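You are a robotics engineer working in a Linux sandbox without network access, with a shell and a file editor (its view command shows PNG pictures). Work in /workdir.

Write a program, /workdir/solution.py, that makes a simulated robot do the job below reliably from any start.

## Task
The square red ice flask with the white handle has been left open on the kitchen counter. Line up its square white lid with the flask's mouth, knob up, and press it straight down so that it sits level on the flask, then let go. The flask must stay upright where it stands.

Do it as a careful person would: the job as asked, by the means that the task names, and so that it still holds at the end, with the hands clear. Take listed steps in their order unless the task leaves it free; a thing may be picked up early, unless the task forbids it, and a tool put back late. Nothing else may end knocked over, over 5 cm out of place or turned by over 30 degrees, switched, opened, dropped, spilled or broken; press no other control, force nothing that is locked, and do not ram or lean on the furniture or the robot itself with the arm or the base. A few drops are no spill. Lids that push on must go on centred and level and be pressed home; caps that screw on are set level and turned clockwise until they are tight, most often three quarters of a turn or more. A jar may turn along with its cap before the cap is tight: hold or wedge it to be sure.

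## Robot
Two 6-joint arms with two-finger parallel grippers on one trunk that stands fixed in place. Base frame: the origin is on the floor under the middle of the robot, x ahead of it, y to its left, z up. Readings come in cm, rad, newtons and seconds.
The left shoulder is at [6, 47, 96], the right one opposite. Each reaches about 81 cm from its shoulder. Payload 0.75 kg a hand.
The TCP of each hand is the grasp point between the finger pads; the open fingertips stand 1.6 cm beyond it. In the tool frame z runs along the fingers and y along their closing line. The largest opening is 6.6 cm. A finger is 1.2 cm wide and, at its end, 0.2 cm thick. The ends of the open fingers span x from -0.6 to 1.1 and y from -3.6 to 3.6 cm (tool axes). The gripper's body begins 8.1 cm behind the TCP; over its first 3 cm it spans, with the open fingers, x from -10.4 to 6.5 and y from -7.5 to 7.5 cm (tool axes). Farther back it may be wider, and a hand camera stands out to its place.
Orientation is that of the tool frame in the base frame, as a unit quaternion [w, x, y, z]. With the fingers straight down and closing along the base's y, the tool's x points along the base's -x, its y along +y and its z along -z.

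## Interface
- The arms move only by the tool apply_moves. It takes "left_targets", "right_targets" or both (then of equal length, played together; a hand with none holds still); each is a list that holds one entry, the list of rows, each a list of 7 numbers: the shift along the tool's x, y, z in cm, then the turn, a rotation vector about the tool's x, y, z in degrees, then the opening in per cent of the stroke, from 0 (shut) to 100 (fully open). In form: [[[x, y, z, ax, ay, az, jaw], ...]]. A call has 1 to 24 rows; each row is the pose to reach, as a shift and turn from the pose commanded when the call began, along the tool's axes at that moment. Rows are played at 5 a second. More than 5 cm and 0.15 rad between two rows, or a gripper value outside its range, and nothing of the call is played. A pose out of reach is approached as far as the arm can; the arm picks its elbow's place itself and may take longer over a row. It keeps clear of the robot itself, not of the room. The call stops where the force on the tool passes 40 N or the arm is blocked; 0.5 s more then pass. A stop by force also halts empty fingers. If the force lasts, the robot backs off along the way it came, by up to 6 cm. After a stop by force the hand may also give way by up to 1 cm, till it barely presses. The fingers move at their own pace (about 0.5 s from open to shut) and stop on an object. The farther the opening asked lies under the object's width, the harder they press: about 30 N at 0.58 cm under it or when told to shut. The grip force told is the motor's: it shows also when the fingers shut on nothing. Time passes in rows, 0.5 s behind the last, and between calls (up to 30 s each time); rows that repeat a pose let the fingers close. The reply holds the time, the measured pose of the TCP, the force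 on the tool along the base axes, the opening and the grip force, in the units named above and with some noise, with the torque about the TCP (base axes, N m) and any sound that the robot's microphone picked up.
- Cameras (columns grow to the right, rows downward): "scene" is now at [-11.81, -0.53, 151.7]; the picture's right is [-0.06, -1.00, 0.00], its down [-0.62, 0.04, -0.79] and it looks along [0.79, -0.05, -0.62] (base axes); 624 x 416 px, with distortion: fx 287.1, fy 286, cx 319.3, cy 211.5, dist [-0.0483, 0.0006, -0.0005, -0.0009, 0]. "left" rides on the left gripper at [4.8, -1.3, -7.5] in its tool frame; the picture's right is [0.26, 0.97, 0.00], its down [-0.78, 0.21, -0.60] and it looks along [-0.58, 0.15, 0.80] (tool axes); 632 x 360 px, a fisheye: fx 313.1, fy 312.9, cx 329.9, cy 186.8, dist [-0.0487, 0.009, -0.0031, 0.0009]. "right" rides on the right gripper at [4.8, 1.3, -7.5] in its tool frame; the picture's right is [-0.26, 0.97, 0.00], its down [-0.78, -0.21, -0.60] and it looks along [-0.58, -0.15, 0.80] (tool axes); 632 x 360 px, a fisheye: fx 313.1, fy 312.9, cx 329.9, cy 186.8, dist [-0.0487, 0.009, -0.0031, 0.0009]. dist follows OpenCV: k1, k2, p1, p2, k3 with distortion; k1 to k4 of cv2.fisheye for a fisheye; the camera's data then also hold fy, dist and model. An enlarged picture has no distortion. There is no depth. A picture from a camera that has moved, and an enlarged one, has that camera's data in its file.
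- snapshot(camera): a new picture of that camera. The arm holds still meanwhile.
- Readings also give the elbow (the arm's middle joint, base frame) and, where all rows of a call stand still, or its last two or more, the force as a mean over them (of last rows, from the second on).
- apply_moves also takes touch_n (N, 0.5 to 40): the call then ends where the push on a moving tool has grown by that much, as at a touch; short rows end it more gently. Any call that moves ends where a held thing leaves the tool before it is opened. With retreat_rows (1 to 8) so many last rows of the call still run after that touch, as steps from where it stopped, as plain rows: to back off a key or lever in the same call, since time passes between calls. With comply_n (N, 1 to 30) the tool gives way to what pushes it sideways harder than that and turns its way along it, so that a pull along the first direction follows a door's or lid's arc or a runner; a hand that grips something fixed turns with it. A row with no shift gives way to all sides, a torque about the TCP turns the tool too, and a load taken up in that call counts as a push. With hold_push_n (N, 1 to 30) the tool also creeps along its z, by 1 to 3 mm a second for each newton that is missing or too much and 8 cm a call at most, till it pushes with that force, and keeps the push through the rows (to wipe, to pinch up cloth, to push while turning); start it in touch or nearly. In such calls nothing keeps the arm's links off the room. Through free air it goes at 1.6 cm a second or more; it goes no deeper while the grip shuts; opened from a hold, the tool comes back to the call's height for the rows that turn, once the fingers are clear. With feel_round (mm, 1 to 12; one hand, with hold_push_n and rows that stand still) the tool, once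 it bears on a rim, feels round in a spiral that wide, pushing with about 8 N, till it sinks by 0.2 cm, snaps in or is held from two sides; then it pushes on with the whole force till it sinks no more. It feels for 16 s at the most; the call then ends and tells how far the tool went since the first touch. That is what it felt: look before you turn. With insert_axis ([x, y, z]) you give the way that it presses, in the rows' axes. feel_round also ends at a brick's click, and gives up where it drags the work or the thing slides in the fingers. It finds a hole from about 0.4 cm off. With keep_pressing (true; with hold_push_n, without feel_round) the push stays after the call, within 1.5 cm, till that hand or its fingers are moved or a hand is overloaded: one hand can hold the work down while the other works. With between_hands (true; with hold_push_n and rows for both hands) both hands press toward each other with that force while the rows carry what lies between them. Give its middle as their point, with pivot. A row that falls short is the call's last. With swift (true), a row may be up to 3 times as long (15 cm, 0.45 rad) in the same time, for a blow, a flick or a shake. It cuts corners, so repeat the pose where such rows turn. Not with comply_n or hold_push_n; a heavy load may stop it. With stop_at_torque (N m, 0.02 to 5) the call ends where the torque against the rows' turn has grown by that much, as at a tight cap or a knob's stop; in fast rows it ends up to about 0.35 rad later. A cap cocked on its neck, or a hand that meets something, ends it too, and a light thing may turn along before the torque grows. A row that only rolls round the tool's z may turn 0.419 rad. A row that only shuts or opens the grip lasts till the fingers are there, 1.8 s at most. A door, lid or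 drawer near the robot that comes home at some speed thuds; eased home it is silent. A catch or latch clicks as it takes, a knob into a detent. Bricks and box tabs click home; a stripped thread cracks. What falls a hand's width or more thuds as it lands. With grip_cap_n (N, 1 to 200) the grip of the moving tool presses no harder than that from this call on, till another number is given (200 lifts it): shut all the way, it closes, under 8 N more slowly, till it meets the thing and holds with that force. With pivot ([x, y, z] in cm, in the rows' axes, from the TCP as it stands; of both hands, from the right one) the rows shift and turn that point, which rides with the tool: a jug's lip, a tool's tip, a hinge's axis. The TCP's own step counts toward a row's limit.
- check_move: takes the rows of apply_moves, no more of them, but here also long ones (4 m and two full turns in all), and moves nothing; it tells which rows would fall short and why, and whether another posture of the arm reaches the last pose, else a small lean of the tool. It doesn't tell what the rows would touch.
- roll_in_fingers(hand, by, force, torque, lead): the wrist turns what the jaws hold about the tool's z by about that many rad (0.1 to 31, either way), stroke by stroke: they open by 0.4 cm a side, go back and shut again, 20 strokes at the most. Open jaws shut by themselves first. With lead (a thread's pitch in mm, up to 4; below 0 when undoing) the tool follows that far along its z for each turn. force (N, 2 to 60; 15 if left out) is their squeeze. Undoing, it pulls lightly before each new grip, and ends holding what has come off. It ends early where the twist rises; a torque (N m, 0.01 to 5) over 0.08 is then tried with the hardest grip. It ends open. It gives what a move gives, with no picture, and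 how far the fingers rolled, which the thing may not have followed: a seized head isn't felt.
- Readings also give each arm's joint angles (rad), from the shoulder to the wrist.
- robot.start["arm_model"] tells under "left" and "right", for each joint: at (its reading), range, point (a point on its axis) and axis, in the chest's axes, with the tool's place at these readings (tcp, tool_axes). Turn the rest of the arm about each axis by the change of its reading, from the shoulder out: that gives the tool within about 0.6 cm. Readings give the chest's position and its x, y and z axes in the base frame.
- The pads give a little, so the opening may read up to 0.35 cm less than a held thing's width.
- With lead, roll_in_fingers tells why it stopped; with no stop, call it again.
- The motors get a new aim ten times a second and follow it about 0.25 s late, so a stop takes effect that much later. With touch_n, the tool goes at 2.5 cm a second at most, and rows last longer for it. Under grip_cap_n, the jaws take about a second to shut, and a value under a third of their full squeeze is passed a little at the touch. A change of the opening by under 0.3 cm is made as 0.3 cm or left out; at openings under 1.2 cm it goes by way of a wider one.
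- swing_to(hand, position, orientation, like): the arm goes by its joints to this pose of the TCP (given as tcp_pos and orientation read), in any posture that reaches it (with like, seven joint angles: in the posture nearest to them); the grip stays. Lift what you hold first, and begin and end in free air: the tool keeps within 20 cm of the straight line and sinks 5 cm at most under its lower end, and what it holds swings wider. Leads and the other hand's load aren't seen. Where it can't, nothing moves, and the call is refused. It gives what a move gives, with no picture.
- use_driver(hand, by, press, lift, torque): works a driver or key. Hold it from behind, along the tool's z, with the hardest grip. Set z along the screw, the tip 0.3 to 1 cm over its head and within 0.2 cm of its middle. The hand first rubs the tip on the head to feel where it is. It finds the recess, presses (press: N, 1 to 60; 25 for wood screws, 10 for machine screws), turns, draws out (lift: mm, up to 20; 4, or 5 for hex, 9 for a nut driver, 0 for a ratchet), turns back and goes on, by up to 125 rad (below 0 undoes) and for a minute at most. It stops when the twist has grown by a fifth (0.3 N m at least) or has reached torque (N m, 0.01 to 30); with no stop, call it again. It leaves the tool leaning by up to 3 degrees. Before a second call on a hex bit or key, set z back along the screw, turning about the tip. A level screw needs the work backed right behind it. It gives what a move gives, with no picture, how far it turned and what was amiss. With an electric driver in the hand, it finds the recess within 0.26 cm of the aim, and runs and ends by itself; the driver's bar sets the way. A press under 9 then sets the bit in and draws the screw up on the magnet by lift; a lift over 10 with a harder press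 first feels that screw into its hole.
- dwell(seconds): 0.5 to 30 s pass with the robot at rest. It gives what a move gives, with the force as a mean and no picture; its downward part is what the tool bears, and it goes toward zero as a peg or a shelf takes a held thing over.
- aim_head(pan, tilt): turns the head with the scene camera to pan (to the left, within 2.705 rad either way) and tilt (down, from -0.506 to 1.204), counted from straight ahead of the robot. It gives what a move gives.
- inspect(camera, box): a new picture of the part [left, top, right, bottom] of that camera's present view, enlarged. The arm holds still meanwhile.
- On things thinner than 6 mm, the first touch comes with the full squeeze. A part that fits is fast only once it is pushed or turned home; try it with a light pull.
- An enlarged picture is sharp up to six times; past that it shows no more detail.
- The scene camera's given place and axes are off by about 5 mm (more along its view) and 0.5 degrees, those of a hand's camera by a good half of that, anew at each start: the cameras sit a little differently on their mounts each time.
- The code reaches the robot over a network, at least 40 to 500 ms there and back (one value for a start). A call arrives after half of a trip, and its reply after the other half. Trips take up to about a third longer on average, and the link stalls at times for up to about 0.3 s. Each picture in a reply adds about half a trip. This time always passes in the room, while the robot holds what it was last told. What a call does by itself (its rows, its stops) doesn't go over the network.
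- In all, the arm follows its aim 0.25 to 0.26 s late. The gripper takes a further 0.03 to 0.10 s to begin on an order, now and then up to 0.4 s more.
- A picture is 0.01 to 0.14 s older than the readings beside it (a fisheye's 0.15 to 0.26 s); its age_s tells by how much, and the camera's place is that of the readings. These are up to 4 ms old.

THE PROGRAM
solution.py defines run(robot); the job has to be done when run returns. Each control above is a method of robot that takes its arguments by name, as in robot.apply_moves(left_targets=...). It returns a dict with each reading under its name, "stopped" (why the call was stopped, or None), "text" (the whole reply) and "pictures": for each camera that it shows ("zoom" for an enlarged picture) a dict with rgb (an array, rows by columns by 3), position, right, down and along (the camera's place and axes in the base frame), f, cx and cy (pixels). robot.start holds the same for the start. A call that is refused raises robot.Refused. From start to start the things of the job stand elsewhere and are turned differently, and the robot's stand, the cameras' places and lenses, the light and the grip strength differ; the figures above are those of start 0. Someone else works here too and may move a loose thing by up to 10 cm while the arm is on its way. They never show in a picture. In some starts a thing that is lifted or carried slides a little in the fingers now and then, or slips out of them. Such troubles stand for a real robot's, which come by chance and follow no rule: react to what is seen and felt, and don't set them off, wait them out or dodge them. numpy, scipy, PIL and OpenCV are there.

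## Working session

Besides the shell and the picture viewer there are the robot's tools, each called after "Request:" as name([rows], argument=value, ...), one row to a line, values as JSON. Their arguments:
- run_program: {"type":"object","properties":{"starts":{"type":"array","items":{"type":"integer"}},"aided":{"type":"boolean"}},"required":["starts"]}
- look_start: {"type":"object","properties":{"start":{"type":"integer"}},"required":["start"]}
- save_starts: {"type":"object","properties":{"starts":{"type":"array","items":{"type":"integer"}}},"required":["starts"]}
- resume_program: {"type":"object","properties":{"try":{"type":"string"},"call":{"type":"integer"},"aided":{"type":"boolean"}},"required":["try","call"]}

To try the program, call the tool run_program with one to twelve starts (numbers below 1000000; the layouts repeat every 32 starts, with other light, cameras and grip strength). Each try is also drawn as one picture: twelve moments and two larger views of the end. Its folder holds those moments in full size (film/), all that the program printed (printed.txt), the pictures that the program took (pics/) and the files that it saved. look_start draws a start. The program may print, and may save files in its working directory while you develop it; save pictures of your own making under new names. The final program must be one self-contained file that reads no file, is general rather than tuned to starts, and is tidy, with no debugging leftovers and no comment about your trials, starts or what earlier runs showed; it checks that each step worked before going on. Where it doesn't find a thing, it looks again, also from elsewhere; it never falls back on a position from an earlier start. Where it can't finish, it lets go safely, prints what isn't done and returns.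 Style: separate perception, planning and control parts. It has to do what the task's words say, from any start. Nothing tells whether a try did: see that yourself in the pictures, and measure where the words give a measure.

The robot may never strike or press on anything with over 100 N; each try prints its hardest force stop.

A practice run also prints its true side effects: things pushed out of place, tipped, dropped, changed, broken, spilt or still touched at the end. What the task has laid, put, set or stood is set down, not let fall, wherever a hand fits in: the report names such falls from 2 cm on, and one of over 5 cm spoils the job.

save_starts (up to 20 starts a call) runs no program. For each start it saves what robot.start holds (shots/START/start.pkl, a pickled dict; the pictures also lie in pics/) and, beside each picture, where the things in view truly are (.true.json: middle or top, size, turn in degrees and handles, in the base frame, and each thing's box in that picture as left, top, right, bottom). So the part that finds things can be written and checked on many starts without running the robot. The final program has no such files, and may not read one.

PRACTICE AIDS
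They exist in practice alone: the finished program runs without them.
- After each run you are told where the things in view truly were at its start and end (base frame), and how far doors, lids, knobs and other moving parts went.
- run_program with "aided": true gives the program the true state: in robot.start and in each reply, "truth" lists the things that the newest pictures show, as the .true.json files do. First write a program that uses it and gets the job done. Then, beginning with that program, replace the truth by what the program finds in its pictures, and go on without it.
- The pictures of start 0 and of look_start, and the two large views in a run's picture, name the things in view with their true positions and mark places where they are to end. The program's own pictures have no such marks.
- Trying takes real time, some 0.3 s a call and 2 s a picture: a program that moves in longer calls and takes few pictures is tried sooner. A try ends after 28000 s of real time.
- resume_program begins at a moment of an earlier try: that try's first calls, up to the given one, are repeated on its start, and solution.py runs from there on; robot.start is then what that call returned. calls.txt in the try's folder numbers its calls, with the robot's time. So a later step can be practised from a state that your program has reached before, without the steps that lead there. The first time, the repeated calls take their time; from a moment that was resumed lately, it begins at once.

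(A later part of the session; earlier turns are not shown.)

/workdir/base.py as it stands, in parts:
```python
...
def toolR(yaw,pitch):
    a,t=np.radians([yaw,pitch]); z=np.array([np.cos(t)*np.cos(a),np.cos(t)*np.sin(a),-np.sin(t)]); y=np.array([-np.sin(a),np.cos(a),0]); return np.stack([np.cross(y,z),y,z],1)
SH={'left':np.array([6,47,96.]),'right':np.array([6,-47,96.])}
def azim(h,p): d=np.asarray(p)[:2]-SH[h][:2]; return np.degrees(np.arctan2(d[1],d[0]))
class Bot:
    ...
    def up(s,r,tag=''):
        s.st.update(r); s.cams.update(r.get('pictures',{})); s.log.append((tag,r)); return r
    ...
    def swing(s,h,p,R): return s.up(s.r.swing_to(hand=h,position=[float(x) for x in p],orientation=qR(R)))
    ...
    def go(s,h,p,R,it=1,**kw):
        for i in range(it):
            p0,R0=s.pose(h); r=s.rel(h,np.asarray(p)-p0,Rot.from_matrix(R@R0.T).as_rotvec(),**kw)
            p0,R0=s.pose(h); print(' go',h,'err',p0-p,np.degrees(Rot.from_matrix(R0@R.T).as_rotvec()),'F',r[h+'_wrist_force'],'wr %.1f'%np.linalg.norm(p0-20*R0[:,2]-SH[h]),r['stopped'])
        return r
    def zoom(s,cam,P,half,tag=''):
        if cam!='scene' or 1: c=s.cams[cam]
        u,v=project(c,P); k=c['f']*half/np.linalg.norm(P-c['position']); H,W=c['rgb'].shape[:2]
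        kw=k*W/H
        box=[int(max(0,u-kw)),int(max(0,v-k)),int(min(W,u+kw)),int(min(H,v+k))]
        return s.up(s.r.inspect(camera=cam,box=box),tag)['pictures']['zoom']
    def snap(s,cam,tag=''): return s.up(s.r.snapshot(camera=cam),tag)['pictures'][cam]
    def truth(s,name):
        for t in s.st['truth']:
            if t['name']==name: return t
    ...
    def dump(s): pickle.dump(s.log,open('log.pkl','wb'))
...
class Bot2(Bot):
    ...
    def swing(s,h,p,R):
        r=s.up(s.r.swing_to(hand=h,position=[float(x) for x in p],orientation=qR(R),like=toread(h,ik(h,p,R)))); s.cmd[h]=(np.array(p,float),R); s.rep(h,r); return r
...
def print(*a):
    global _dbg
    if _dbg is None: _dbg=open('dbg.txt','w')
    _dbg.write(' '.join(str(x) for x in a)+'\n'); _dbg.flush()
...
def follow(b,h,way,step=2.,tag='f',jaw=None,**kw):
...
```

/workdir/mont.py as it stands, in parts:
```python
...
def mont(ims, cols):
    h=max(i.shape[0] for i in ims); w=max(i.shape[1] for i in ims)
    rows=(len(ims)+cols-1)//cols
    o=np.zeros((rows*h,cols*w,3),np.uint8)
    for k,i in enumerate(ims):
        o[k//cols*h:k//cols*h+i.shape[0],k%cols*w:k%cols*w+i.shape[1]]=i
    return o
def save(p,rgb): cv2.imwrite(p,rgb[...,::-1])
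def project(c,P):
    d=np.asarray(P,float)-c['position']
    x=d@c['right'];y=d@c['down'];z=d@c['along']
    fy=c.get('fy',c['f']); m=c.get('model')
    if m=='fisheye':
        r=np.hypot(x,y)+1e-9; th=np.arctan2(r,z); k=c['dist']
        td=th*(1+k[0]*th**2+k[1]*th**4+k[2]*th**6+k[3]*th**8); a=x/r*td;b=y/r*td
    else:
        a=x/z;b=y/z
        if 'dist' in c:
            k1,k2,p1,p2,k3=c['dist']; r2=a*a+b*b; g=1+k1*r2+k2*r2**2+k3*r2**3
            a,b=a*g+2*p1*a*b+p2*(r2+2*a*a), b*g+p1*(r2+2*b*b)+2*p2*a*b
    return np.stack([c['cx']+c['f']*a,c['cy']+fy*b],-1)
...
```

```bash
cd /workdir; for d in $(ls -d runs/* | tail -6); do echo $d; grep RES $d/dbg.txt; done; grep -A1 '^f' $(ls -d runs/* | tail -1)/dbg.txt | head -28 | cut -c1-170
```

```text
runs/009_start0
RES left 1.5 25 28 31 33 36 38 37 26! 24! 31! 35 33 29 25
RES left 0.4 26 30 31 34 38 32 35 29! 37! 36! 36! 36! 37! 26
RES right 1.5 23 26 29 31 33 35 32 15! 32! 36 33 31 28 23
RES right 0.4 23 29 29 31 35 35 33 19! 35! 30! 32! 26! 27 22
runs/009_start1
RES left 1.5 22 25 28 29 31 33 31 38 31 34 32 29 21 21
RES left 0.4 21 25 26 30 33 31 32 39 38 34 33 31 27 22
RES right 1.5 21 24 26 29 32 31 30 20 38 33 31 29 25 22
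RES right 0.4 23 24 27 29 32 32 32 39 38 35 31 29 27 22
runs/009_start10
RES left 1.5 22 26 27 28 32 32 33 38 38 35 33 30 27 22
RES left 0.4 22 26 27 30 32 34 33 39 40 36 33 31 27 22
RES right 1.5 23 25 29 30 33 34 32 28! 37 34 31 30 27 16
RES right 0.4 23 27 28 30 34 34 33 23! 33! 36 31 29 27 23
runs/009_start13
RES left 1.5 26 28 31 33 36 37 36 4! 37! 35 34 31 29 23
RES left 0.4 25 29 31 34 37 38 36 37! 37! 28! 38! 27! 29 23
RES right 1.5 22 24 14 29 32 32 31 35 37 33 31 29 24 20
RES right 0.4 22 26 27 30 32 32 32 38 36 34 31 29 24 21
runs/009_start7
RES left 1.5 21 23 26 29 31 33 31 38 36 33 32 29 27 21
RES left 0.4 22 25 21 30 32 32 32 38 37 34 32 29 26 22
RES right 1.5 23 25 27 29 31 34 32 39 37 35 32 32 27 23
RES right 0.4 22 25 28 30 31 34 31 37 39 35 31 31 28 22
runs/009_start8
RES left 1.5 25 28 29 31 36 36 33 38! 35! 35! 35 32 29 24
RES left 0.4 25 28 29 33 35 36 32 35! 35! 36! 35! 34! 29 23
RES right 1.5 24 29 31 35 36 38 35 38! 37! 37! 33! 33 28 24
RES right 0.4 26 30 31 35 37 39 35 36! 37! 36! 37! 37! 35! 24
f 3.8 p [ 70.85  29.4  107.71] e [-0.22 -0.08 -1.01] dq [  0   2  18 -15   1  13] F [-23.0, 5.4, -6.6]
      miss [-0.24 -0.16  0.09] [-0.1   0.34 -0.37]
f 5.0 p [ 73.11  29.03 107.59] e [-0.09 -0.15 -1.15] dq [-2  8 10 -5  6  7] F [-26.9, 5.9, -6.5]
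      miss [-0.07  0.03 -0.03] [0.09 0.48 0.  ]
f 5.8 p [ 74.09  28.83 107.6 ] e [-0.14 -0.08 -1.15] dq [-1  4 16 -4  4  5] F [-27.3, 7.0, -7.1]
      miss [-0.13  0.11 -0.02] [0.03 0.48 0.1 ]
f 6.6 p [ 75.18  28.59 107.49] e [-0.05  0.24 -1.12] dq [ 3  5 14 -2  7  3] F [-28.5, 8.7, -7.5]
      miss [-0.08  0.15 -0.13] [0.15 0.63 0.16]
f 7.4 p [ 76.24  28.16 107.37] e [ 0.04  0.18 -1.14] dq [ 2  9  8  6  7 -3] F [-33.5, 9.8, -9.4]
      miss [-0.05 -0.01 -0.25] [0.25 0.61 0.22]
f 8.2 p [ 76.68  28.02 107.54] e [-0.05 -0.11 -1.23] dq [ -3   8  10   8   9 -11] F [-34.2, 8.5, -9.5]
      miss [-0.13 -0.01 -0.08] [0.05 0.64 0.1 ]
f 9.0 p [ 77.24  27.89 107.5 ] e [-0.01 -0.17 -1.27] dq [ -3  16  -4   7  17 -10] F [-30.9, 8.0, -9.0]
      miss [-0.08  0.   -0.12] [0.07 0.74 0.1 ]
f 10.1 p [ 77.17  27.96 106.24] e [0. 0. 0.] dq [0 0 0 0 0 0] F [-34.9, 10.3, -9.1] stopped in row 1 (left hand): the force on the tool passed its limit at 40 N (the read
      miss [ 0.36 -0.07 -1.38] [0.22 1.13 0.16]
f 11.2 p [ 76.9   28.03 106.66] e [0. 0. 0.] dq [0 0 0 0 0 0] F [-33.1, 8.9, -9.1] stopped in row 2 (left hand): the force on the tool passed its limit at 40 N (the readi
      miss [ 0.61 -0.14 -0.96] [-0.04  0.65  0.05]
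f 12.3 p [ 76.31  28.19 107.1 ] e [0. 0. 0.] dq [0 0 0 0 0 0] F [-32.7, 8.6, -8.5] stopped in row 2 (left hand): the force on the tool passed its limit at 40 N (the readi
      miss [ 1.05 -0.25 -0.52] [0.   0.23 0.1 ]
f 13.3 p [ 74.36  28.72 108.57] e [ 0.6  -0.15 -2.56] dq [  0  43 -12   2   7  -2] F [32.8, -9.1, 6.7]
      miss [ 0.14 -0.    0.95] [-0.33 -1.07  0.14]
f 14.3 p [ 73.25  29.01 108.5 ] e [ 0.53 -0.14 -2.59] dq [ 0 39 -2  1  0 -4] F [30.6, -8.3, 4.5]
      miss [0.07 0.01 0.88] [-0.49 -1.05  0.18]
f 15.3 p [ 71.27  29.55 108.62] e [ 0.62 -0.15 -2.37] dq [  0  41 -10   3   3 -12] F [27.0, -7.9, 4.7]
      miss [ 0.18 -0.01  1.  ] [-0.35 -1.23  0.14]
f 16.9 p [ 66.8   30.72 108.79] e [ 0.36 -0.1  -2.01] dq [ -1  29   6  12  -6 -18] F [23.3, -5.3, 2.9]
      miss [-0.06  0.03  1.17] [-0.24 -1.6   0.11]
```

```bash
cd /workdir
cat > e6.py <<'E'
def run(robot):
    b=Bot2(robot)
    try: main(b)
    finally: b.dump()
def main(b):
    for h in SH: b.swing(h,[38,SH[h][1]*1.05,112],toolR(0,60))
    b.up(b.r.aim_head(pan=0,tilt=0.70)); b.snap('scene','wide')
    L=b.truth('ice flask lid'); F=b.truth('ice flask'); lid=np.array(L['centre']); fl=np.array(F['centre'])
    b.zoom('scene',lid,9.5,'lid'); b.zoom('scene',fl,12,'flask')
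    h='left'; k=np.array([lid[0],lid[1],88.5]); R=toolR(azim(h,k)+15,40)
    follow(b,h,[(k-13*R[:,2],R)],step=2.5); b.snap(h,'far'); b.zoom(h,lid,9,'farz')
    follow(b,h,[(k-6*R[:,2],R)],step=1.5); b.snap(h,'near')
    follow(b,h,[(k-1.5*R[:,2],R)],step=1); b.snap(h,'at')
    follow(b,h,[(k-13*R[:,2],R)],step=2.5); follow(b,h,[(np.array([38,49,112.]),toolR(0,60))],step=3); b.snap('scene','end')
E
cat base.py e6.py > solution.py
```

```text
(no output)
```

Request:
run_program(starts=[1,3,4,5,12,22], aided=true)

```text
start 1: the program ran to its end; ended at 18 s after 16 calls; force stops 0; side effects: none; picture: runs/010_start1/film.png
truly, at the start (base frame, cm): ice flask lid middle [59.3, 10.0, 87.2], turned 82.0 degrees; ice flask middle [60.7, -13.6, 92.5], turned 16.0 degrees
truly, at the end (base frame, cm): ice flask lid middle [59.3, 10.0, 87.2], turned 82.0 degrees; ice flask middle [60.7, -13.6, 92.5], turned 16.0 degrees; peanut bowl middle [67.0, -67.0, 87.6], turned 0.0 degrees
truly, parts that move: chopstick drawer slides from 0 (shut) to 360 (open) mm: 0 at the start, 0 to 0 on the way, 0 at the end; spoon drawer slides from 0 (shut) to 360 (open) mm: 0 at the start, 0 to 0 on the way, 0 at the end; rice dispenser lever slides from 0 (shut) to 30 (open) mm: -0 at the start, -0 to -0 on the way, -0 at the end; unlock button slides from 0 (shut) to 3 (open) mm: -0 at the start, -0 to -0 on the way, -0 at the end; dispense button slides from 0 (shut) to 3 (open) mm: -0 at the start, -0 to -0 on the way, -0 at the end; reboil button slides from 0 (shut) to 3 (open) mm: -0 at the start, -0 to -0 on the way, -0 at the end

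start 3: the program ran to its end; ended at 18 s after 16 calls; force stops 0; side effects: none; picture: runs/010_start3/film.png
truly, at the start (base frame, cm): ice flask lid middle [64.1, 17.4, 87.2], turned 99.0 degrees; ice flask middle [61.2, -2.5, 92.5], turned 61.0 degrees
truly, at the end (base frame, cm): ice flask lid middle [64.1, 17.4, 87.2], turned 99.0 degrees; ice flask middle [61.2, -2.5, 92.5], turned 61.0 degrees; peanut bowl middle [67.0, -57.0, 87.6], turned 0.0 degrees
truly, parts that move: spoon drawer slides from 0 (shut) to 360 (open) mm: 0 at the start, 0 to 0 on the way, 0 at the end; rice dispenser lever slides from 0 (shut) to 30 (open) mm: -0 at the start, -0 to -0 on the way, -0 at the end; chopstick drawer slides from 0 (shut) to 360 (open) mm: 0 at the start, 0 to 0 on the way, 0 at the end; unlock button slides from 0 (shut) to 3 (open) mm: -0 at the start, -0 to -0 on the way, -0 at the end; dispense button slides from 0 (shut) to 3 (open) mm: -0 at the start, -0 to -0 on the way, -0 at the end; reboil button slides from 0 (shut) to 3 (open) mm: -0 at the start, -0 to -0 on the way, -0 at the end

start 4: the program ran to its end; ended at 20 s after 16 calls; force stops 0; side effects: none; picture: runs/010_start4/film.png
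truly, at the start (base frame, cm): ice flask lid middle [60.1, 15.0, 87.2], turned 172.0 degrees; ice flask middle [64.3, -6.9, 92.5], turned 59.0 degrees
truly, at the end (base frame, cm): ice flask lid middle [60.1, 15.0, 87.2], turned 172.0 degrees; ice flask middle [64.3, -6.9, 92.5], turned 59.0 degrees; peanut bowl middle [67.0, -62.0, 87.6], turned 0.0 degrees
truly, parts that move: chopstick drawer slides from 0 (shut) to 360 (open) mm: 0 at the start, 0 to 0 on the way, 0 at the end; spoon drawer slides from 0 (shut) to 360 (open) mm: 0 at the start, 0 to 0 on the way, 0 at the end; rice dispenser lever slides from 0 (shut) to 30 (open) mm: -0 at the start, -0 to -0 on the way, -0 at the end; unlock button slides from 0 (shut) to 3 (open) mm: -0 at the start, -0 to -0 on the way, -0 at the end; dispense button slides from 0 (shut) to 3 (open) mm: -0 at the start, -0 to -0 on the way, -0 at the end; reboil button slides from 0 (shut) to 3 (open) mm: -0 at the start, -0 to -0 on the way, -0 at the end

start 5: the program ran to its end; ended at 24 s after 16 calls; force stops 0; side effects: none; picture: runs/010_start5/film.png
truly, at the start (base frame, cm): ice flask lid middle [58.8, 28.8, 87.2], turned 155.0 degrees; ice flask middle [64.1, -15.0, 92.5], turned -72.0 degrees
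truly, at the end (base frame, cm): ice flask lid middle [58.8, 28.8, 87.2], turned 155.0 degrees; ice flask middle [64.1, -15.0, 92.5], turned -72.0 degrees; peanut bowl middle [67.0, -67.0, 87.6], turned 0.0 degrees
truly, parts that move: chopstick drawer slides from 0 (shut) to 360 (open) mm: 0 at the start, 0 to 0 on the way, 0 at the end; rice dispenser lever slides from 0 (shut) to 30 (open) mm: -0 at the start, -0 to -0 on the way, -0 at the end; cook button slides from 0 (shut) to 3 (open) mm: -0 at the start, -0 to -0 on the way, -0 at the end

start 12: the program ran to its end; ended at 23 s after 16 calls; force stops 0; side effects: none; picture: runs/010_start12/film.png
truly, at the start (base frame, cm): ice flask lid middle [62.6, 15.6, 87.2], turned -167.0 degrees; ice flask middle [66.4, -6.4, 92.5], turned -100.0 degrees
truly, at the end (base frame, cm): ice flask lid middle [62.6, 15.6, 87.2], turned -167.0 degrees; ice flask middle [66.4, -6.4, 92.5], turned -100.0 degrees; peanut bowl middle [67.0, -57.0, 87.6], turned 0.0 degrees
truly, parts that move: spoon drawer slides from 0 (shut) to 360 (open) mm: 0 at the start, 0 to 0 on the way, 0 at the end; rice dispenser lever slides from 0 (shut) to 30 (open) mm: -0 at the start, -0 to -0 on the way, -0 at the end; chopstick drawer slides from 0 (shut) to 360 (open) mm: 0 at the start, 0 to 0 on the way, 0 at the end; unlock button slides from 0 (shut) to 3 (open) mm: -0 at the start, -0 to -0 on the way, -0 at the end; dispense button slides from 0 (shut) to 3 (open) mm: -0 at the start, -0 to -0 on the way, -0 at the end; reboil button slides from 0 (shut) to 3 (open) mm: -0 at the start, -0 to -0 on the way, -0 at the end

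start 22: the program ran to its end; ended at 18 s after 16 calls; force stops 0; side effects: none; picture: runs/010_start22/film.png
truly, at the start (base frame, cm): ice flask lid middle [62.8, 16.9, 87.2], turned 91.0 degrees; ice flask middle [70.3, -14.3, 92.5], turned -105.0 degrees
truly, at the end (base frame, cm): ice flask lid middle [62.8, 16.9, 87.2], turned 91.0 degrees; ice flask middle [70.3, -14.3, 92.5], turned -105.0 degrees; peanut bowl middle [72.0, -67.0, 87.6], turned 0.0 degrees
truly, parts that move: chopstick drawer slides from 0 (shut) to 360 (open) mm: 0 at the start, 0 to 0 on the way, 0 at the end; rice dispenser lever slides from 0 (shut) to 30 (open) mm: -0 at the start, -0 to -0 on the way, -0 at the end; spoon drawer slides from 0 (shut) to 360 (open) mm: 0 at the start, 0 to 0 on the way, 0 at the end
```

```bash
cd /workdir; python3 -c "
from mont import *
ims=[]
for s in (1,4,5,22):
  L=pickle.load(open(f'runs/010_start{s}/log.pkl','rb'))
  for t,r in L:
    if t in('wide','far','near','at'):
      im=list(r['pictures'].values())[0]['rgb']; 
      if t=='wide': im=im[28:388]
      ims.append(cv2.resize(im,(440,250),interpolation=cv2.INTER_AREA))
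save('view/a.png',mont(ims,4))
"
```

```text
(no output)
```

View /workdir/view/a.png

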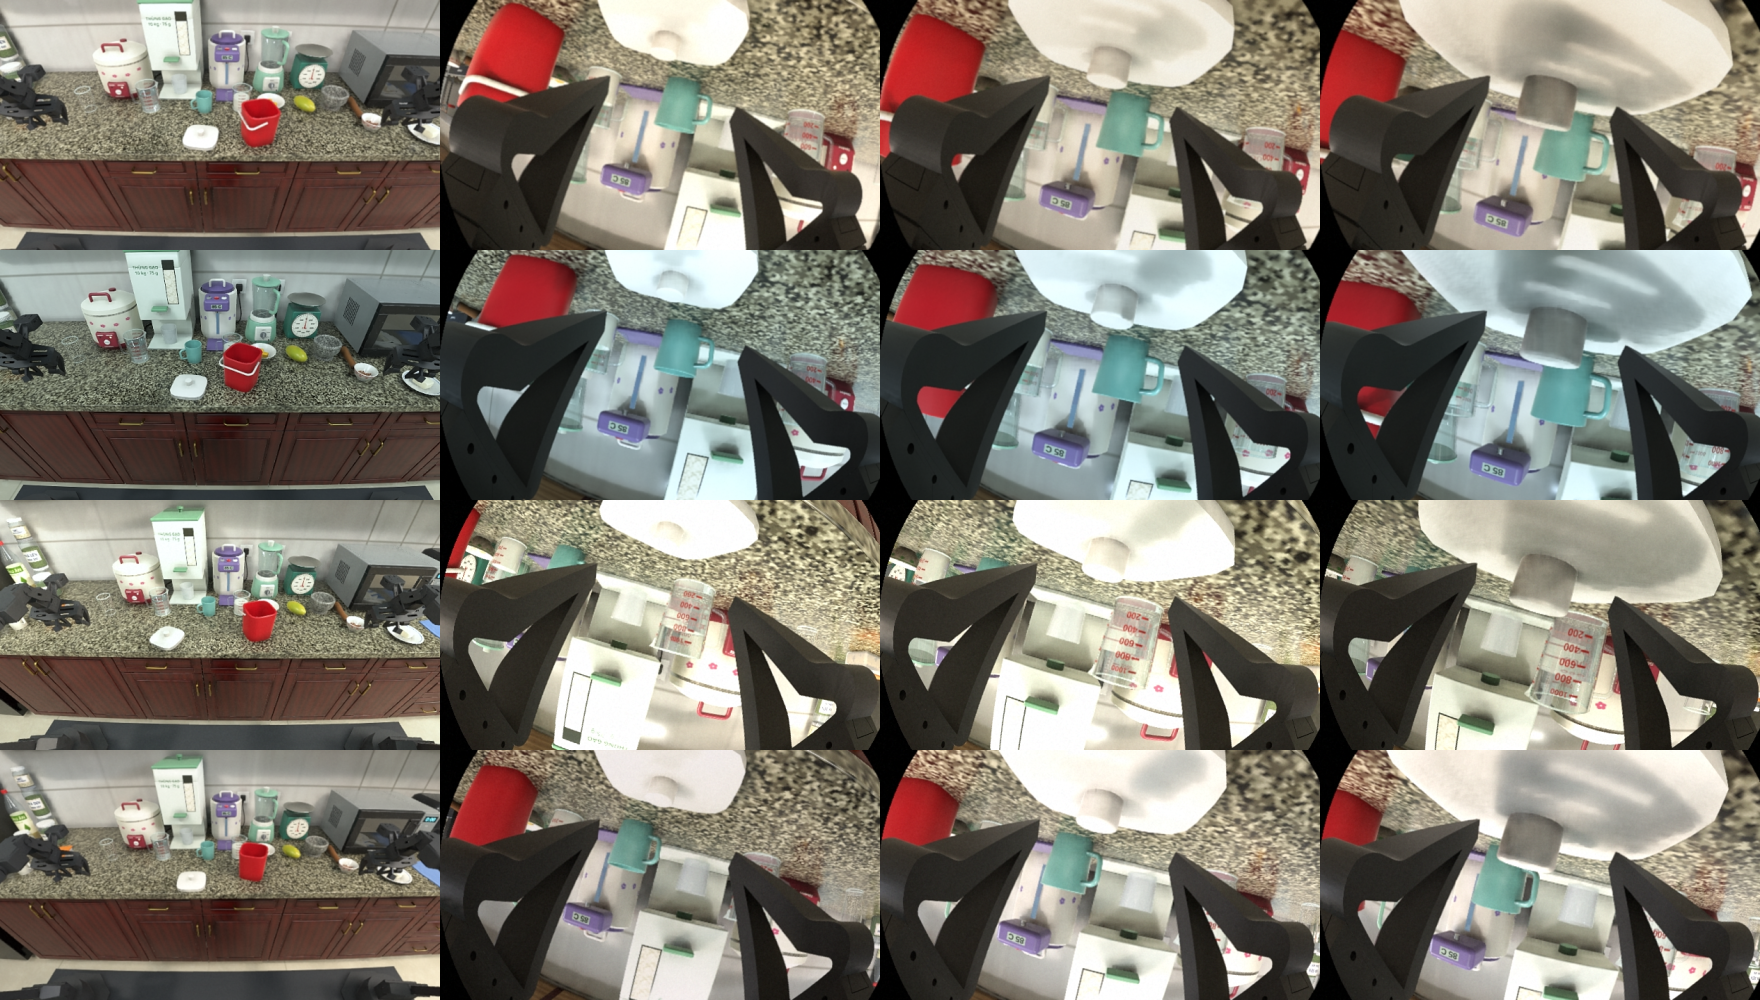

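```bash
cd /workdir; mkdir -p src; cat > src/a_head.py <<'E'
"""Close the red ice flask with its white lid.

The lid is taken by its knob, lined up over the flask's mouth under the eye of the head
camera, pressed down and let go. Where no single arm reaches both things, one arm first
sets the lid down on the counter for the other.

Lengths are in cm and angles in rad, in the base frame unless said otherwise.
"""
from dataclasses import dataclass

import cv2
import numpy as np
from scipy.spatial.transform import Rotation

# ======================================================================================
# Geometry
# ======================================================================================

UP = np.array([0.0, 0.0, 1.0])
QUARTER = np.pi / 2

COUNTER_TOP = 85.0
COUNTER_SLAB = 3.9
FLASK_HEIGHT = 15.0
FLASK_HALF = 6.8
LID_HALF = 7.1
KNOB_WIDTH = 2.65


def turn_about(axis, angle):
    """Rotation matrices about coordinate axis 0, 1 or 2, for one angle or an array of them."""
    angle = np.asarray(angle, float)
    i, j = (axis + 1) % 3, (axis + 2) % 3
    m = np.zeros(angle.shape + (3, 3))
    m[..., axis, axis] = 1.0
    m[..., i, i] = m[..., j, j] = np.cos(angle)
    m[..., j, i] = np.sin(angle)
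    m[..., i, j] = -np.sin(angle)
    return m


def to_matrix(rotvec):
    return Rotation.from_rotvec(rotvec).as_matrix()


def to_rotvec(matrix):
    return Rotation.from_matrix(matrix).as_rotvec()


def within_quarter(angle):
    """The smallest turn that is the same as this one for a square thing."""
    return (angle + QUARTER / 2) % QUARTER - QUARTER / 2


@dataclass(frozen=True)
class Pose:
    """A position and axes. A thing's position is the middle of its underside."""
    p: np.ndarray
    R: np.ndarray

    @staticmethod
    def upright(p, yaw):
        return Pose(np.array(p, float), turn_about(2, yaw))

    def __matmul__(self, other):
        return Pose(self.place(other.p), self.R @ other.R)

    def place(self, points):
        return np.asarray(points) @ self.R.T + self.p

    def inverse(self):
        return Pose(-self.p @ self.R, self.R.T)

    def shifted(self, shift):
        return Pose(self.p + shift, self.R)

    def turned(self, rotvec, pivot):
        turn = to_matrix(rotvec)
        return Pose(pivot + turn @ (self.p - pivot), turn @ self.R)

    def toward(self, other, share):
        turn = to_rotvec(self.R.T @ other.R)
        return Pose(self.p + share * (other.p - self.p), self.R @ to_matrix(share * turn))

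    def distance(self, other):
        return np.linalg.norm(other.p - self.p)

    def angle(self, other):
        return np.linalg.norm(to_rotvec(self.R.T @ other.R))

    @property
    def yaw(self):
        return np.arctan2(self.R[1, 0] - self.R[0, 1], self.R[0, 0] + self.R[1, 1])

    @property
    def tilt(self):
        return np.arccos(np.clip(self.R[2, 2], -1.0, 1.0))


def ring(half, z, corners, power=4):
    """A level outline: a rounded square, or with power 2 a circle."""
    angle = np.arange(corners) * 2 * np.pi / corners
    c, s = np.cos(angle), np.sin(angle)
    radius = half / (np.abs(c) ** power + np.abs(s) ** power) ** (1 / power)
    return np.stack([radius * c, radius * s, np.full(corners, z)], 1)


# Each shape is a list of convex parts, given by their corners.
LID_PLATE = np.vstack([ring(LID_HALF, 0.0, 24), ring(LID_HALF, 1.5, 24), ring(1.3, 2.0, 24, 2)])
LID_KNOB = np.vstack([ring(1.35, 2.0, 24, 2), ring(1.35, 4.3, 24, 2), ring(1.2, 4.5, 24, 2)])
LID_SHAPE = [LID_PLATE, LID_KNOB]
FLASK_SHAPE = [np.vstack([ring(6.3, 0.0, 28), ring(FLASK_HALF, FLASK_HEIGHT, 28)])]


E
cat > src/b_see.py <<'E'
# ======================================================================================
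# Perception
# ======================================================================================

class View:
    """One picture with its camera."""

    def __init__(self, picture):
        self.rgb = picture["rgb"].astype(np.float32)
        self.height, self.width = self.rgb.shape[:2]
        self.position = np.array(picture["position"], float)
        self.axes = np.array([picture[k] for k in ("right", "down", "along")], float)
        self.focal = np.array([picture["f"], picture.get("fy", picture["f"])], float)
        self.centre = np.array([picture["cx"], picture["cy"]], float)
        self.fisheye = picture.get("model") == "fisheye"
        self.dist = np.array(picture.get("dist", np.zeros(5)), float)

    def project(self, points):
        x, y, z = np.moveaxis((np.asarray(points) - self.position) @ self.axes.T, -1, 0)
        if self.fisheye:
            r = np.hypot(x, y) + 1e-9
            theta = np.arctan2(r, z)
            gain = theta / r * np.polyval(np.r_[self.dist[3::-1], 1.0], theta ** 2)
            a, b = x * gain, y * gain
        else:
            k1, k2, p1, p2, k3 = self.dist
            x, y = x / z, y / z
            r2 = x * x + y * y
            gain = np.polyval([k3, k2, k1, 1.0], r2)
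            a = x * gain + 2 * p1 * x * y + p2 * (r2 + 2 * x * x)
            b = y * gain + 2 * p2 * x * y + p1 * (r2 + 2 * y * y)
        return np.stack([a, b], -1) * self.focal + self.centre

    def contains(self, pixels, margin=0.0):
        upper = np.array([self.width, self.height]) - 1 - margin
        return np.all((pixels >= margin) & (pixels <= upper), -1)

    def whiteness(self):
        return self.rgb.min(2)

    def redness(self):
        return self.rgb[..., 0] - self.rgb[..., 1:].max(2)


def sample(image, pixels):
    """The image's values at an array of pixel positions."""
    flat = pixels.reshape(len(pixels), -1, 2).astype(np.float32)
    values = cv2.remap(image, flat, None, cv2.INTER_LINEAR, borderMode=cv2.BORDER_REPLICATE)
    return values.reshape(pixels.shape[:-1] + image.shape[2:])


def silhouette(part, pose, eye, spacing):
    """Points round a convex part's outline as seen from the eye, and the outline's direction there."""
    rays = pose.place(part) - eye
    ahead = rays.mean(0) / np.linalg.norm(rays.mean(0))
    side = np.cross(ahead, UP)
    side /= np.linalg.norm(side)
    flat = np.stack([rays @ side, rays @ np.cross(ahead, side)], 1) / np.maximum(rays @ ahead, 0.1)[:, None]
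    corners = part[cv2.convexHull(flat.astype(np.float32), returnPoints=False)[:, 0]]
    sides = np.roll(corners, -1, 0) - corners
    lengths = np.linalg.norm(sides, axis=1)
    ends = np.cumsum(lengths)
    along = np.arange(spacing / 2, ends[-1], spacing)
    k = np.searchsorted(ends, along)
    directions = sides[k] / lengths[k, None]
    return corners[k] + directions * (along - ends[k] + lengths[k])[:, None], directions


def cover(view, parts, pose, grow=0):
    """A mask of the pixels that these parts hide."""
    mask = np.zeros((view.height, view.width), np.uint8)
    for part in parts:
        points, _ = silhouette(part, pose, view.position, 0.3)
        cv2.fillPoly(mask, [np.round(view.project(pose.place(points))).astype(np.int32)], 1)
    return cv2.dilate(mask, np.ones((2 * grow + 1,) * 2, np.uint8))


def outline(view, shape, pose, hidden=None):
    """A shape's visible outline: points in its own axes, their pixels and the outward normals."""
    found = []
    for part in shape:
        size = np.ptp(part[:, 0])
        points, directions = silhouette(part, pose, view.position, min(0.35, size / 20))
        pixels = view.project(pose.place(points))
        tangents = view.project(pose.place(points + 0.01 * directions)) - pixels
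        normals = tangents[:, ::-1] * [1, -1] / (np.linalg.norm(tangents, axis=1)[:, None] + 1e-9)
        keep = view.contains(pixels, 5)
        for other in shape:
            if other is not part:
                keep &= sample(cover(view, [other], pose, 2), pixels) == 0
        if hidden is not None:
            keep &= sample(hidden, pixels) == 0
        found.append((points[keep], pixels[keep], normals[keep]))
    return [np.concatenate(column) for column in zip(*found)]


def edge_profiles(tone, pixels, normals, reach, width):
    """How much each place along each normal looks like the end of an even, bright area."""
    steps = np.arange(-reach - width, reach + width + 1)
    across = np.linspace(-width, width, 5)
    tangents = normals[:, ::-1] * [-1, 1]
    grid = (pixels[:, None, None] + steps[:, None, None] * normals[:, None, None]
            + across[:, None] * tangents[:, None, None])
    values = sample(tone, grid)
    windows = np.lib.stride_tricks.sliding_window_view(values.mean(2), width, axis=1).mean(2)
    rough = np.lib.stride_tricks.sliding_window_view(values.std(2), width, axis=1).mean(2)
    count = 2 * reach + 1
    return windows[:, :count] - windows[:, -count:] - 2.0 * rough[:, :count]


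def find_edges(tone, pixels, normals, reach, width):
    """The offset along each normal to the best edge, and that edge's strength."""
    score = edge_profiles(tone, pixels, normals, reach + 1, width)
    rows = np.arange(len(score))
    best = score[:, 1:-1].argmax(1) + 1
    before, peak, after = (score[rows, best + k] for k in (-1, 0, 1))
    is_peak = (peak >= before) & (peak >= after)
    fraction = 0.5 * (after - before) / np.maximum(2 * peak - before - after, 1e-6)
    return best - reach - 1 + np.clip(fraction, -0.5, 0.5), np.where(is_peak, peak, 0.0)


@dataclass(frozen=True)
class Fit:
    """A pose found in a picture, and the share of the outline that lies on an edge there."""
    pose: Pose
    support: float


def fit_shape(view, tone, shape, prior, spread, reaches, pivot=None, hidden=None):
    """Move a shape till its outline lies on the picture's edges.

    The pose may stray from the prior by about `spread`: three shifts, then three turns about
    the pivot. `reaches` tells, round by round, how many pixels away edges are sought.
    """
    pivot = prior.p if pivot is None else pivot
    spread = np.asarray(spread, float)

    def posed(x):
        return prior.turned(x[3:] * spread[3:], pivot).shifted(x[:3] * spread[:3])

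    x = np.zeros(6)
    support = 0.0
    for reach in reaches:
        points, pixels, normals = outline(view, shape, posed(x), hidden)
        if len(points) < 15:
            return Fit(prior, 0.0)
        offsets, strength = find_edges(tone, pixels, normals, reach, 2 if reach < 5 else 4)
        edges = pixels + offsets[:, None] * normals
        trust = np.clip((strength - 4.0) / 20.0, 0.0, 1.0)

        def misses(x):
            return np.sum((view.project(posed(x).place(points)) - edges) * normals, 1)

        slopes = np.stack([misses(x + 1e-3 * e) - misses(x) for e in np.eye(6)], 1) / 1e-3
        for scale in np.geomspace(reach, max(reach / 5, 0.6), 5):
            miss = misses(x)
            weight = trust / (1 + (miss / scale) ** 2) ** 2 / (2 * scale) ** 2
            normal_matrix = slopes.T @ (slopes * weight[:, None]) + np.eye(6)
            x = x - np.linalg.solve(normal_matrix, slopes.T @ (weight * miss) + x)
        support = float(np.mean((np.abs(misses(x)) < 1.2) & (trust > 0.2)))
    return Fit(posed(x), support)


E
cat > dev.py <<'E'
import glob, pickle, json, sys, time
exec(''.join(open(f).read() for f in sorted(glob.glob('/workdir/src/*.py'))))
from mont import mont, save
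np.set_printoptions(precision=2,suppress=True,linewidth=200)
def tpose(t):
    yaw=np.radians(t['yaw']); c=np.array(t['centre'],float); c[2]=t['foot_top_z'][0] if t['tilt']==0 else c[2]-2.25
    if t['name']=='ice flask': c+=turn_about(2,yaw)@[0,-0.4,0]
    return Pose.upright(c,yaw)
def tget(r,name):
    for t in r['truth']:
        if t['name']==name: return tpose(t)
def draw(view,items,k=1):
    im=cv2.resize(view.rgb.astype(np.uint8),None,fx=k,fy=k,interpolation=cv2.INTER_CUBIC)
    for shape,pose,col in items:
        _,px,n=outline(view,shape,pose)
        for p in px: cv2.circle(im,tuple(np.round((p+.5)*k-.5).astype(int).tolist()),1,col,-1)
    return im
def pic(r): return View(list(r['pictures'].values())[0])
E
cat > cal.py <<'E'
from dev import *
from scipy.optimize import least_squares
data={'lid':[],'flask':[]}
for d in glob.glob('runs/010_*')+['runs/008_start6']:
    for t,r in pickle.load(open(d+'/log.pkl','rb')):
        if t in data: data[t].append((pic(r),tget(r,'ice flask lid' if t=='lid' else 'ice flask')))
def run(name,shape):
    S=[];Z=[];out=[]
    for v,tp in data[name]:
        tone=v.whiteness() if name=='lid' else v.redness()
        f=fit_shape(v,tone,shape,tp,[2,2,2,.01,.01,.1],(30,20,10,5,3,3))
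        pts,px,n=outline(v,shape,f.pose); o,s=find_edges(tone,px,n,3,2)
        S.append((np.mean(np.minimum(np.where(s>8,o,1.5)**2,1.5**2)),f.support)); Z.append(f.pose.p-tp.p); out.append((v,f))
    return np.mean(S,0),np.mean(Z,0),np.std(Z,0),out
for h in (1.3,1.4,1.5,1.6,1.7,1.8):
    print('lid',h,*run('lid',[np.vstack([ring(7.1,0,24),ring(7.1,h,24)])])[:3])
for at in (6.7,6.8,6.9):
  for ab in (6.0,6.2,6.4,6.6):
    print('flask',at,ab,*run('flask',[np.vstack([ring(ab,0,28),ring(at,15,28)])])[:3])
E
time python3 cal.py
```

```text
lid 1.3 [0.2  0.94] [-1.11  0.25  0.82] [0.39 0.53 0.44]
lid 1.4 [0.14 0.97] [-0.97  0.28  0.64] [0.36 0.51 0.4 ]
lid 1.5 [0.11 0.97] [-0.86  0.31  0.48] [0.32 0.48 0.37]
lid 1.6 [0.09 0.98] [-0.75  0.33  0.32] [0.3  0.46 0.36]
lid 1.7 [0.09 0.98] [-0.64  0.35  0.17] [0.27 0.44 0.34]
lid 1.8 [0.13 0.97] [-0.52  0.38 -0.  ] [0.23 0.42 0.33]
flask 6.7 6.0 [0.54 0.8 ] [-1.6   0.43  0.88] [0.41 0.4  0.41]
flask 6.7 6.2 [0.29 0.94] [-0.91  0.36  0.46] [0.4  0.46 0.41]
flask 6.7 6.4 [0.83 0.7 ] [-0.25  0.29  0.05] [0.41 0.52 0.45]
flask 6.7 6.6 [1.15 0.55] [ 0.4   0.15 -0.36] [0.4  0.56 0.47]
flask 6.8 6.0 [0.7  0.76] [-1.25  0.36  0.55] [0.46 0.4  0.4 ]
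flask 6.8 6.2 [0.18 0.96] [-0.64  0.33  0.19] [0.43 0.48 0.39]
flask 6.8 6.4 [0.61 0.8 ] [-0.02  0.28 -0.16] [0.41 0.55 0.44]
flask 6.8 6.6 [1.   0.63] [ 0.6   0.17 -0.54] [0.39 0.59 0.49]
flask 6.9 6.0 [0.95 0.64] [-1.08  0.36  0.38] [0.47 0.4  0.41]
flask 6.9 6.2 [0.51 0.85] [-0.37  0.27 -0.09] [0.5  0.48 0.41]
flask 6.9 6.4 [0.68 0.79] [ 0.64  0.14 -0.66] [0.52 0.54 0.41]
flask 6.9 6.6 [0.9  0.68] [ 0.85  0.12 -0.76] [0.44 0.6  0.45]
real	0m3.917s
user	0m3.890s
sys	0m0.132s
```

```bash
cd /workdir; cat > cal2.py <<'E'
exec(open('cal.py').read().split('for h in')[0])
from scipy.optimize import minimize
for ab in (6.9,7.0,7.1):
  for at in (6.9,7.0,7.1):
    if max(ab,at)<7.1: continue
    for h in (1.5,1.6,1.7): print('lid',ab,at,h,*run('lid',[np.vstack([ring(ab,0,24),ring(at,h,24)])])[:3])
for at,ab in ((6.8,6.15),(6.8,6.2),(6.8,6.25),(6.75,6.2),(6.85,6.25),(6.85,6.3)):
    print('flask',at,ab,*run('flask',[np.vstack([ring(ab,0,28),ring(at,15,28)])])[:3])
LS=[np.vstack([ring(7.1,0,24),ring(7.1,1.6,24)]),LID_KNOB]; FS=[np.vstack([ring(6.2,0,28),ring(6.8,15,28)])]
a=run('lid',LS)[3]; b=run('flask',FS)[3]
for (v,f),(v2,f2),(_,t),(_,t2) in zip(a,b,data['lid'],data['flask']): print(f.pose.p-t.p,f2.pose.p-t2.p,np.degrees(within_quarter(np.array([f.pose.yaw-t.yaw,f2.pose.yaw-t2.yaw]))))
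v,f=a[1]; i1=draw(v,[(LS,f.pose,(0,0,255)),([LID_KNOB],f.pose,(255,0,0))],2)[150:680,200:1050]
v,f=b[1]; i2=draw(v,[(FS,f.pose,(0,255,255))],1.4)[:,200:700]
save('view/a.png',np.hstack([i1,i2[25:555]]))
E
python3 cal2.py
```

```text
lid 6.9 7.1 1.5 [0.47 0.84] [-1.57  0.13  1.03] [0.53 0.61 0.58]
lid 6.9 7.1 1.6 [0.45 0.84] [-1.37  0.18  0.79] [0.45 0.58 0.51]
lid 6.9 7.1 1.7 [0.47 0.83] [-1.16  0.23  0.54] [0.35 0.54 0.45]
lid 7.0 7.1 1.5 [0.29 0.9 ] [-1.26  0.21  0.79] [0.4  0.55 0.48]
lid 7.0 7.1 1.6 [0.28 0.91] [-1.1   0.25  0.59] [0.34 0.52 0.44]
lid 7.0 7.1 1.7 [0.28 0.92] [-0.93  0.28  0.38] [0.29 0.49 0.4 ]
lid 7.1 6.9 1.5 [0.55 0.8 ] [-1.84  0.15  1.47] [0.3  0.54 0.34]
lid 7.1 6.9 1.6 [0.53 0.81] [-1.54  0.21  1.14] [0.31 0.51 0.37]
lid 7.1 6.9 1.7 [0.5  0.81] [-1.38  0.24  0.94] [0.29 0.48 0.36]
lid 7.1 7.0 1.5 [0.35 0.89] [-1.41  0.21  1.03] [0.32 0.5  0.35]
lid 7.1 7.0 1.6 [0.33 0.9 ] [-1.24  0.25  0.82] [0.28 0.47 0.33]
lid 7.1 7.0 1.7 [0.33 0.91] [-1.05  0.29  0.59] [0.25 0.45 0.31]
lid 7.1 7.1 1.5 [0.11 0.97] [-0.86  0.31  0.48] [0.32 0.48 0.37]
lid 7.1 7.1 1.6 [0.09 0.98] [-0.75  0.33  0.32] [0.3  0.46 0.36]
lid 7.1 7.1 1.7 [0.09 0.98] [-0.64  0.35  0.17] [0.27 0.44 0.34]
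flask 6.8 6.15 [0.26 0.95] [-0.85  0.35  0.32] [0.43 0.47 0.39]
flask 6.8 6.2 [0.18 0.96] [-0.64  0.33  0.19] [0.43 0.48 0.39]
flask 6.8 6.25 [0.2  0.96] [-0.42  0.3   0.07] [0.43 0.49 0.4 ]
flask 6.75 6.2 [0.16 0.97] [-0.79  0.35  0.36] [0.41 0.48 0.41]
flask 6.85 6.25 [0.3  0.94] [-0.23  0.26 -0.12] [0.46 0.5  0.39]
flask 6.85 6.3 [0.37 0.93] [-0.01  0.24 -0.24] [0.45 0.51 0.4 ]
[-1.26 -0.55  0.46] [-1.54 -0.58  0.43] [-0.56 -0.67]
[-1.01  0.11  0.55] [-0.88  0.1   0.41] [ 0.28 -0.32]
[-0.35  0.15  0.58] [-0.12  0.18  0.63] [0.09 0.27]
[-0.68  0.89 -0.2 ] [-0.37  0.91 -0.42] [0.21 0.66]
[-0.76  0.85  0.33] [-0.55  0.91  0.15] [0.02 0.39]
[-0.81  0.27  0.77] [-0.68  0.25  0.51] [-0.21  0.16]
[-0.39  0.58 -0.22] [-0.35  0.54 -0.37] [-0.46 -0.36]
```

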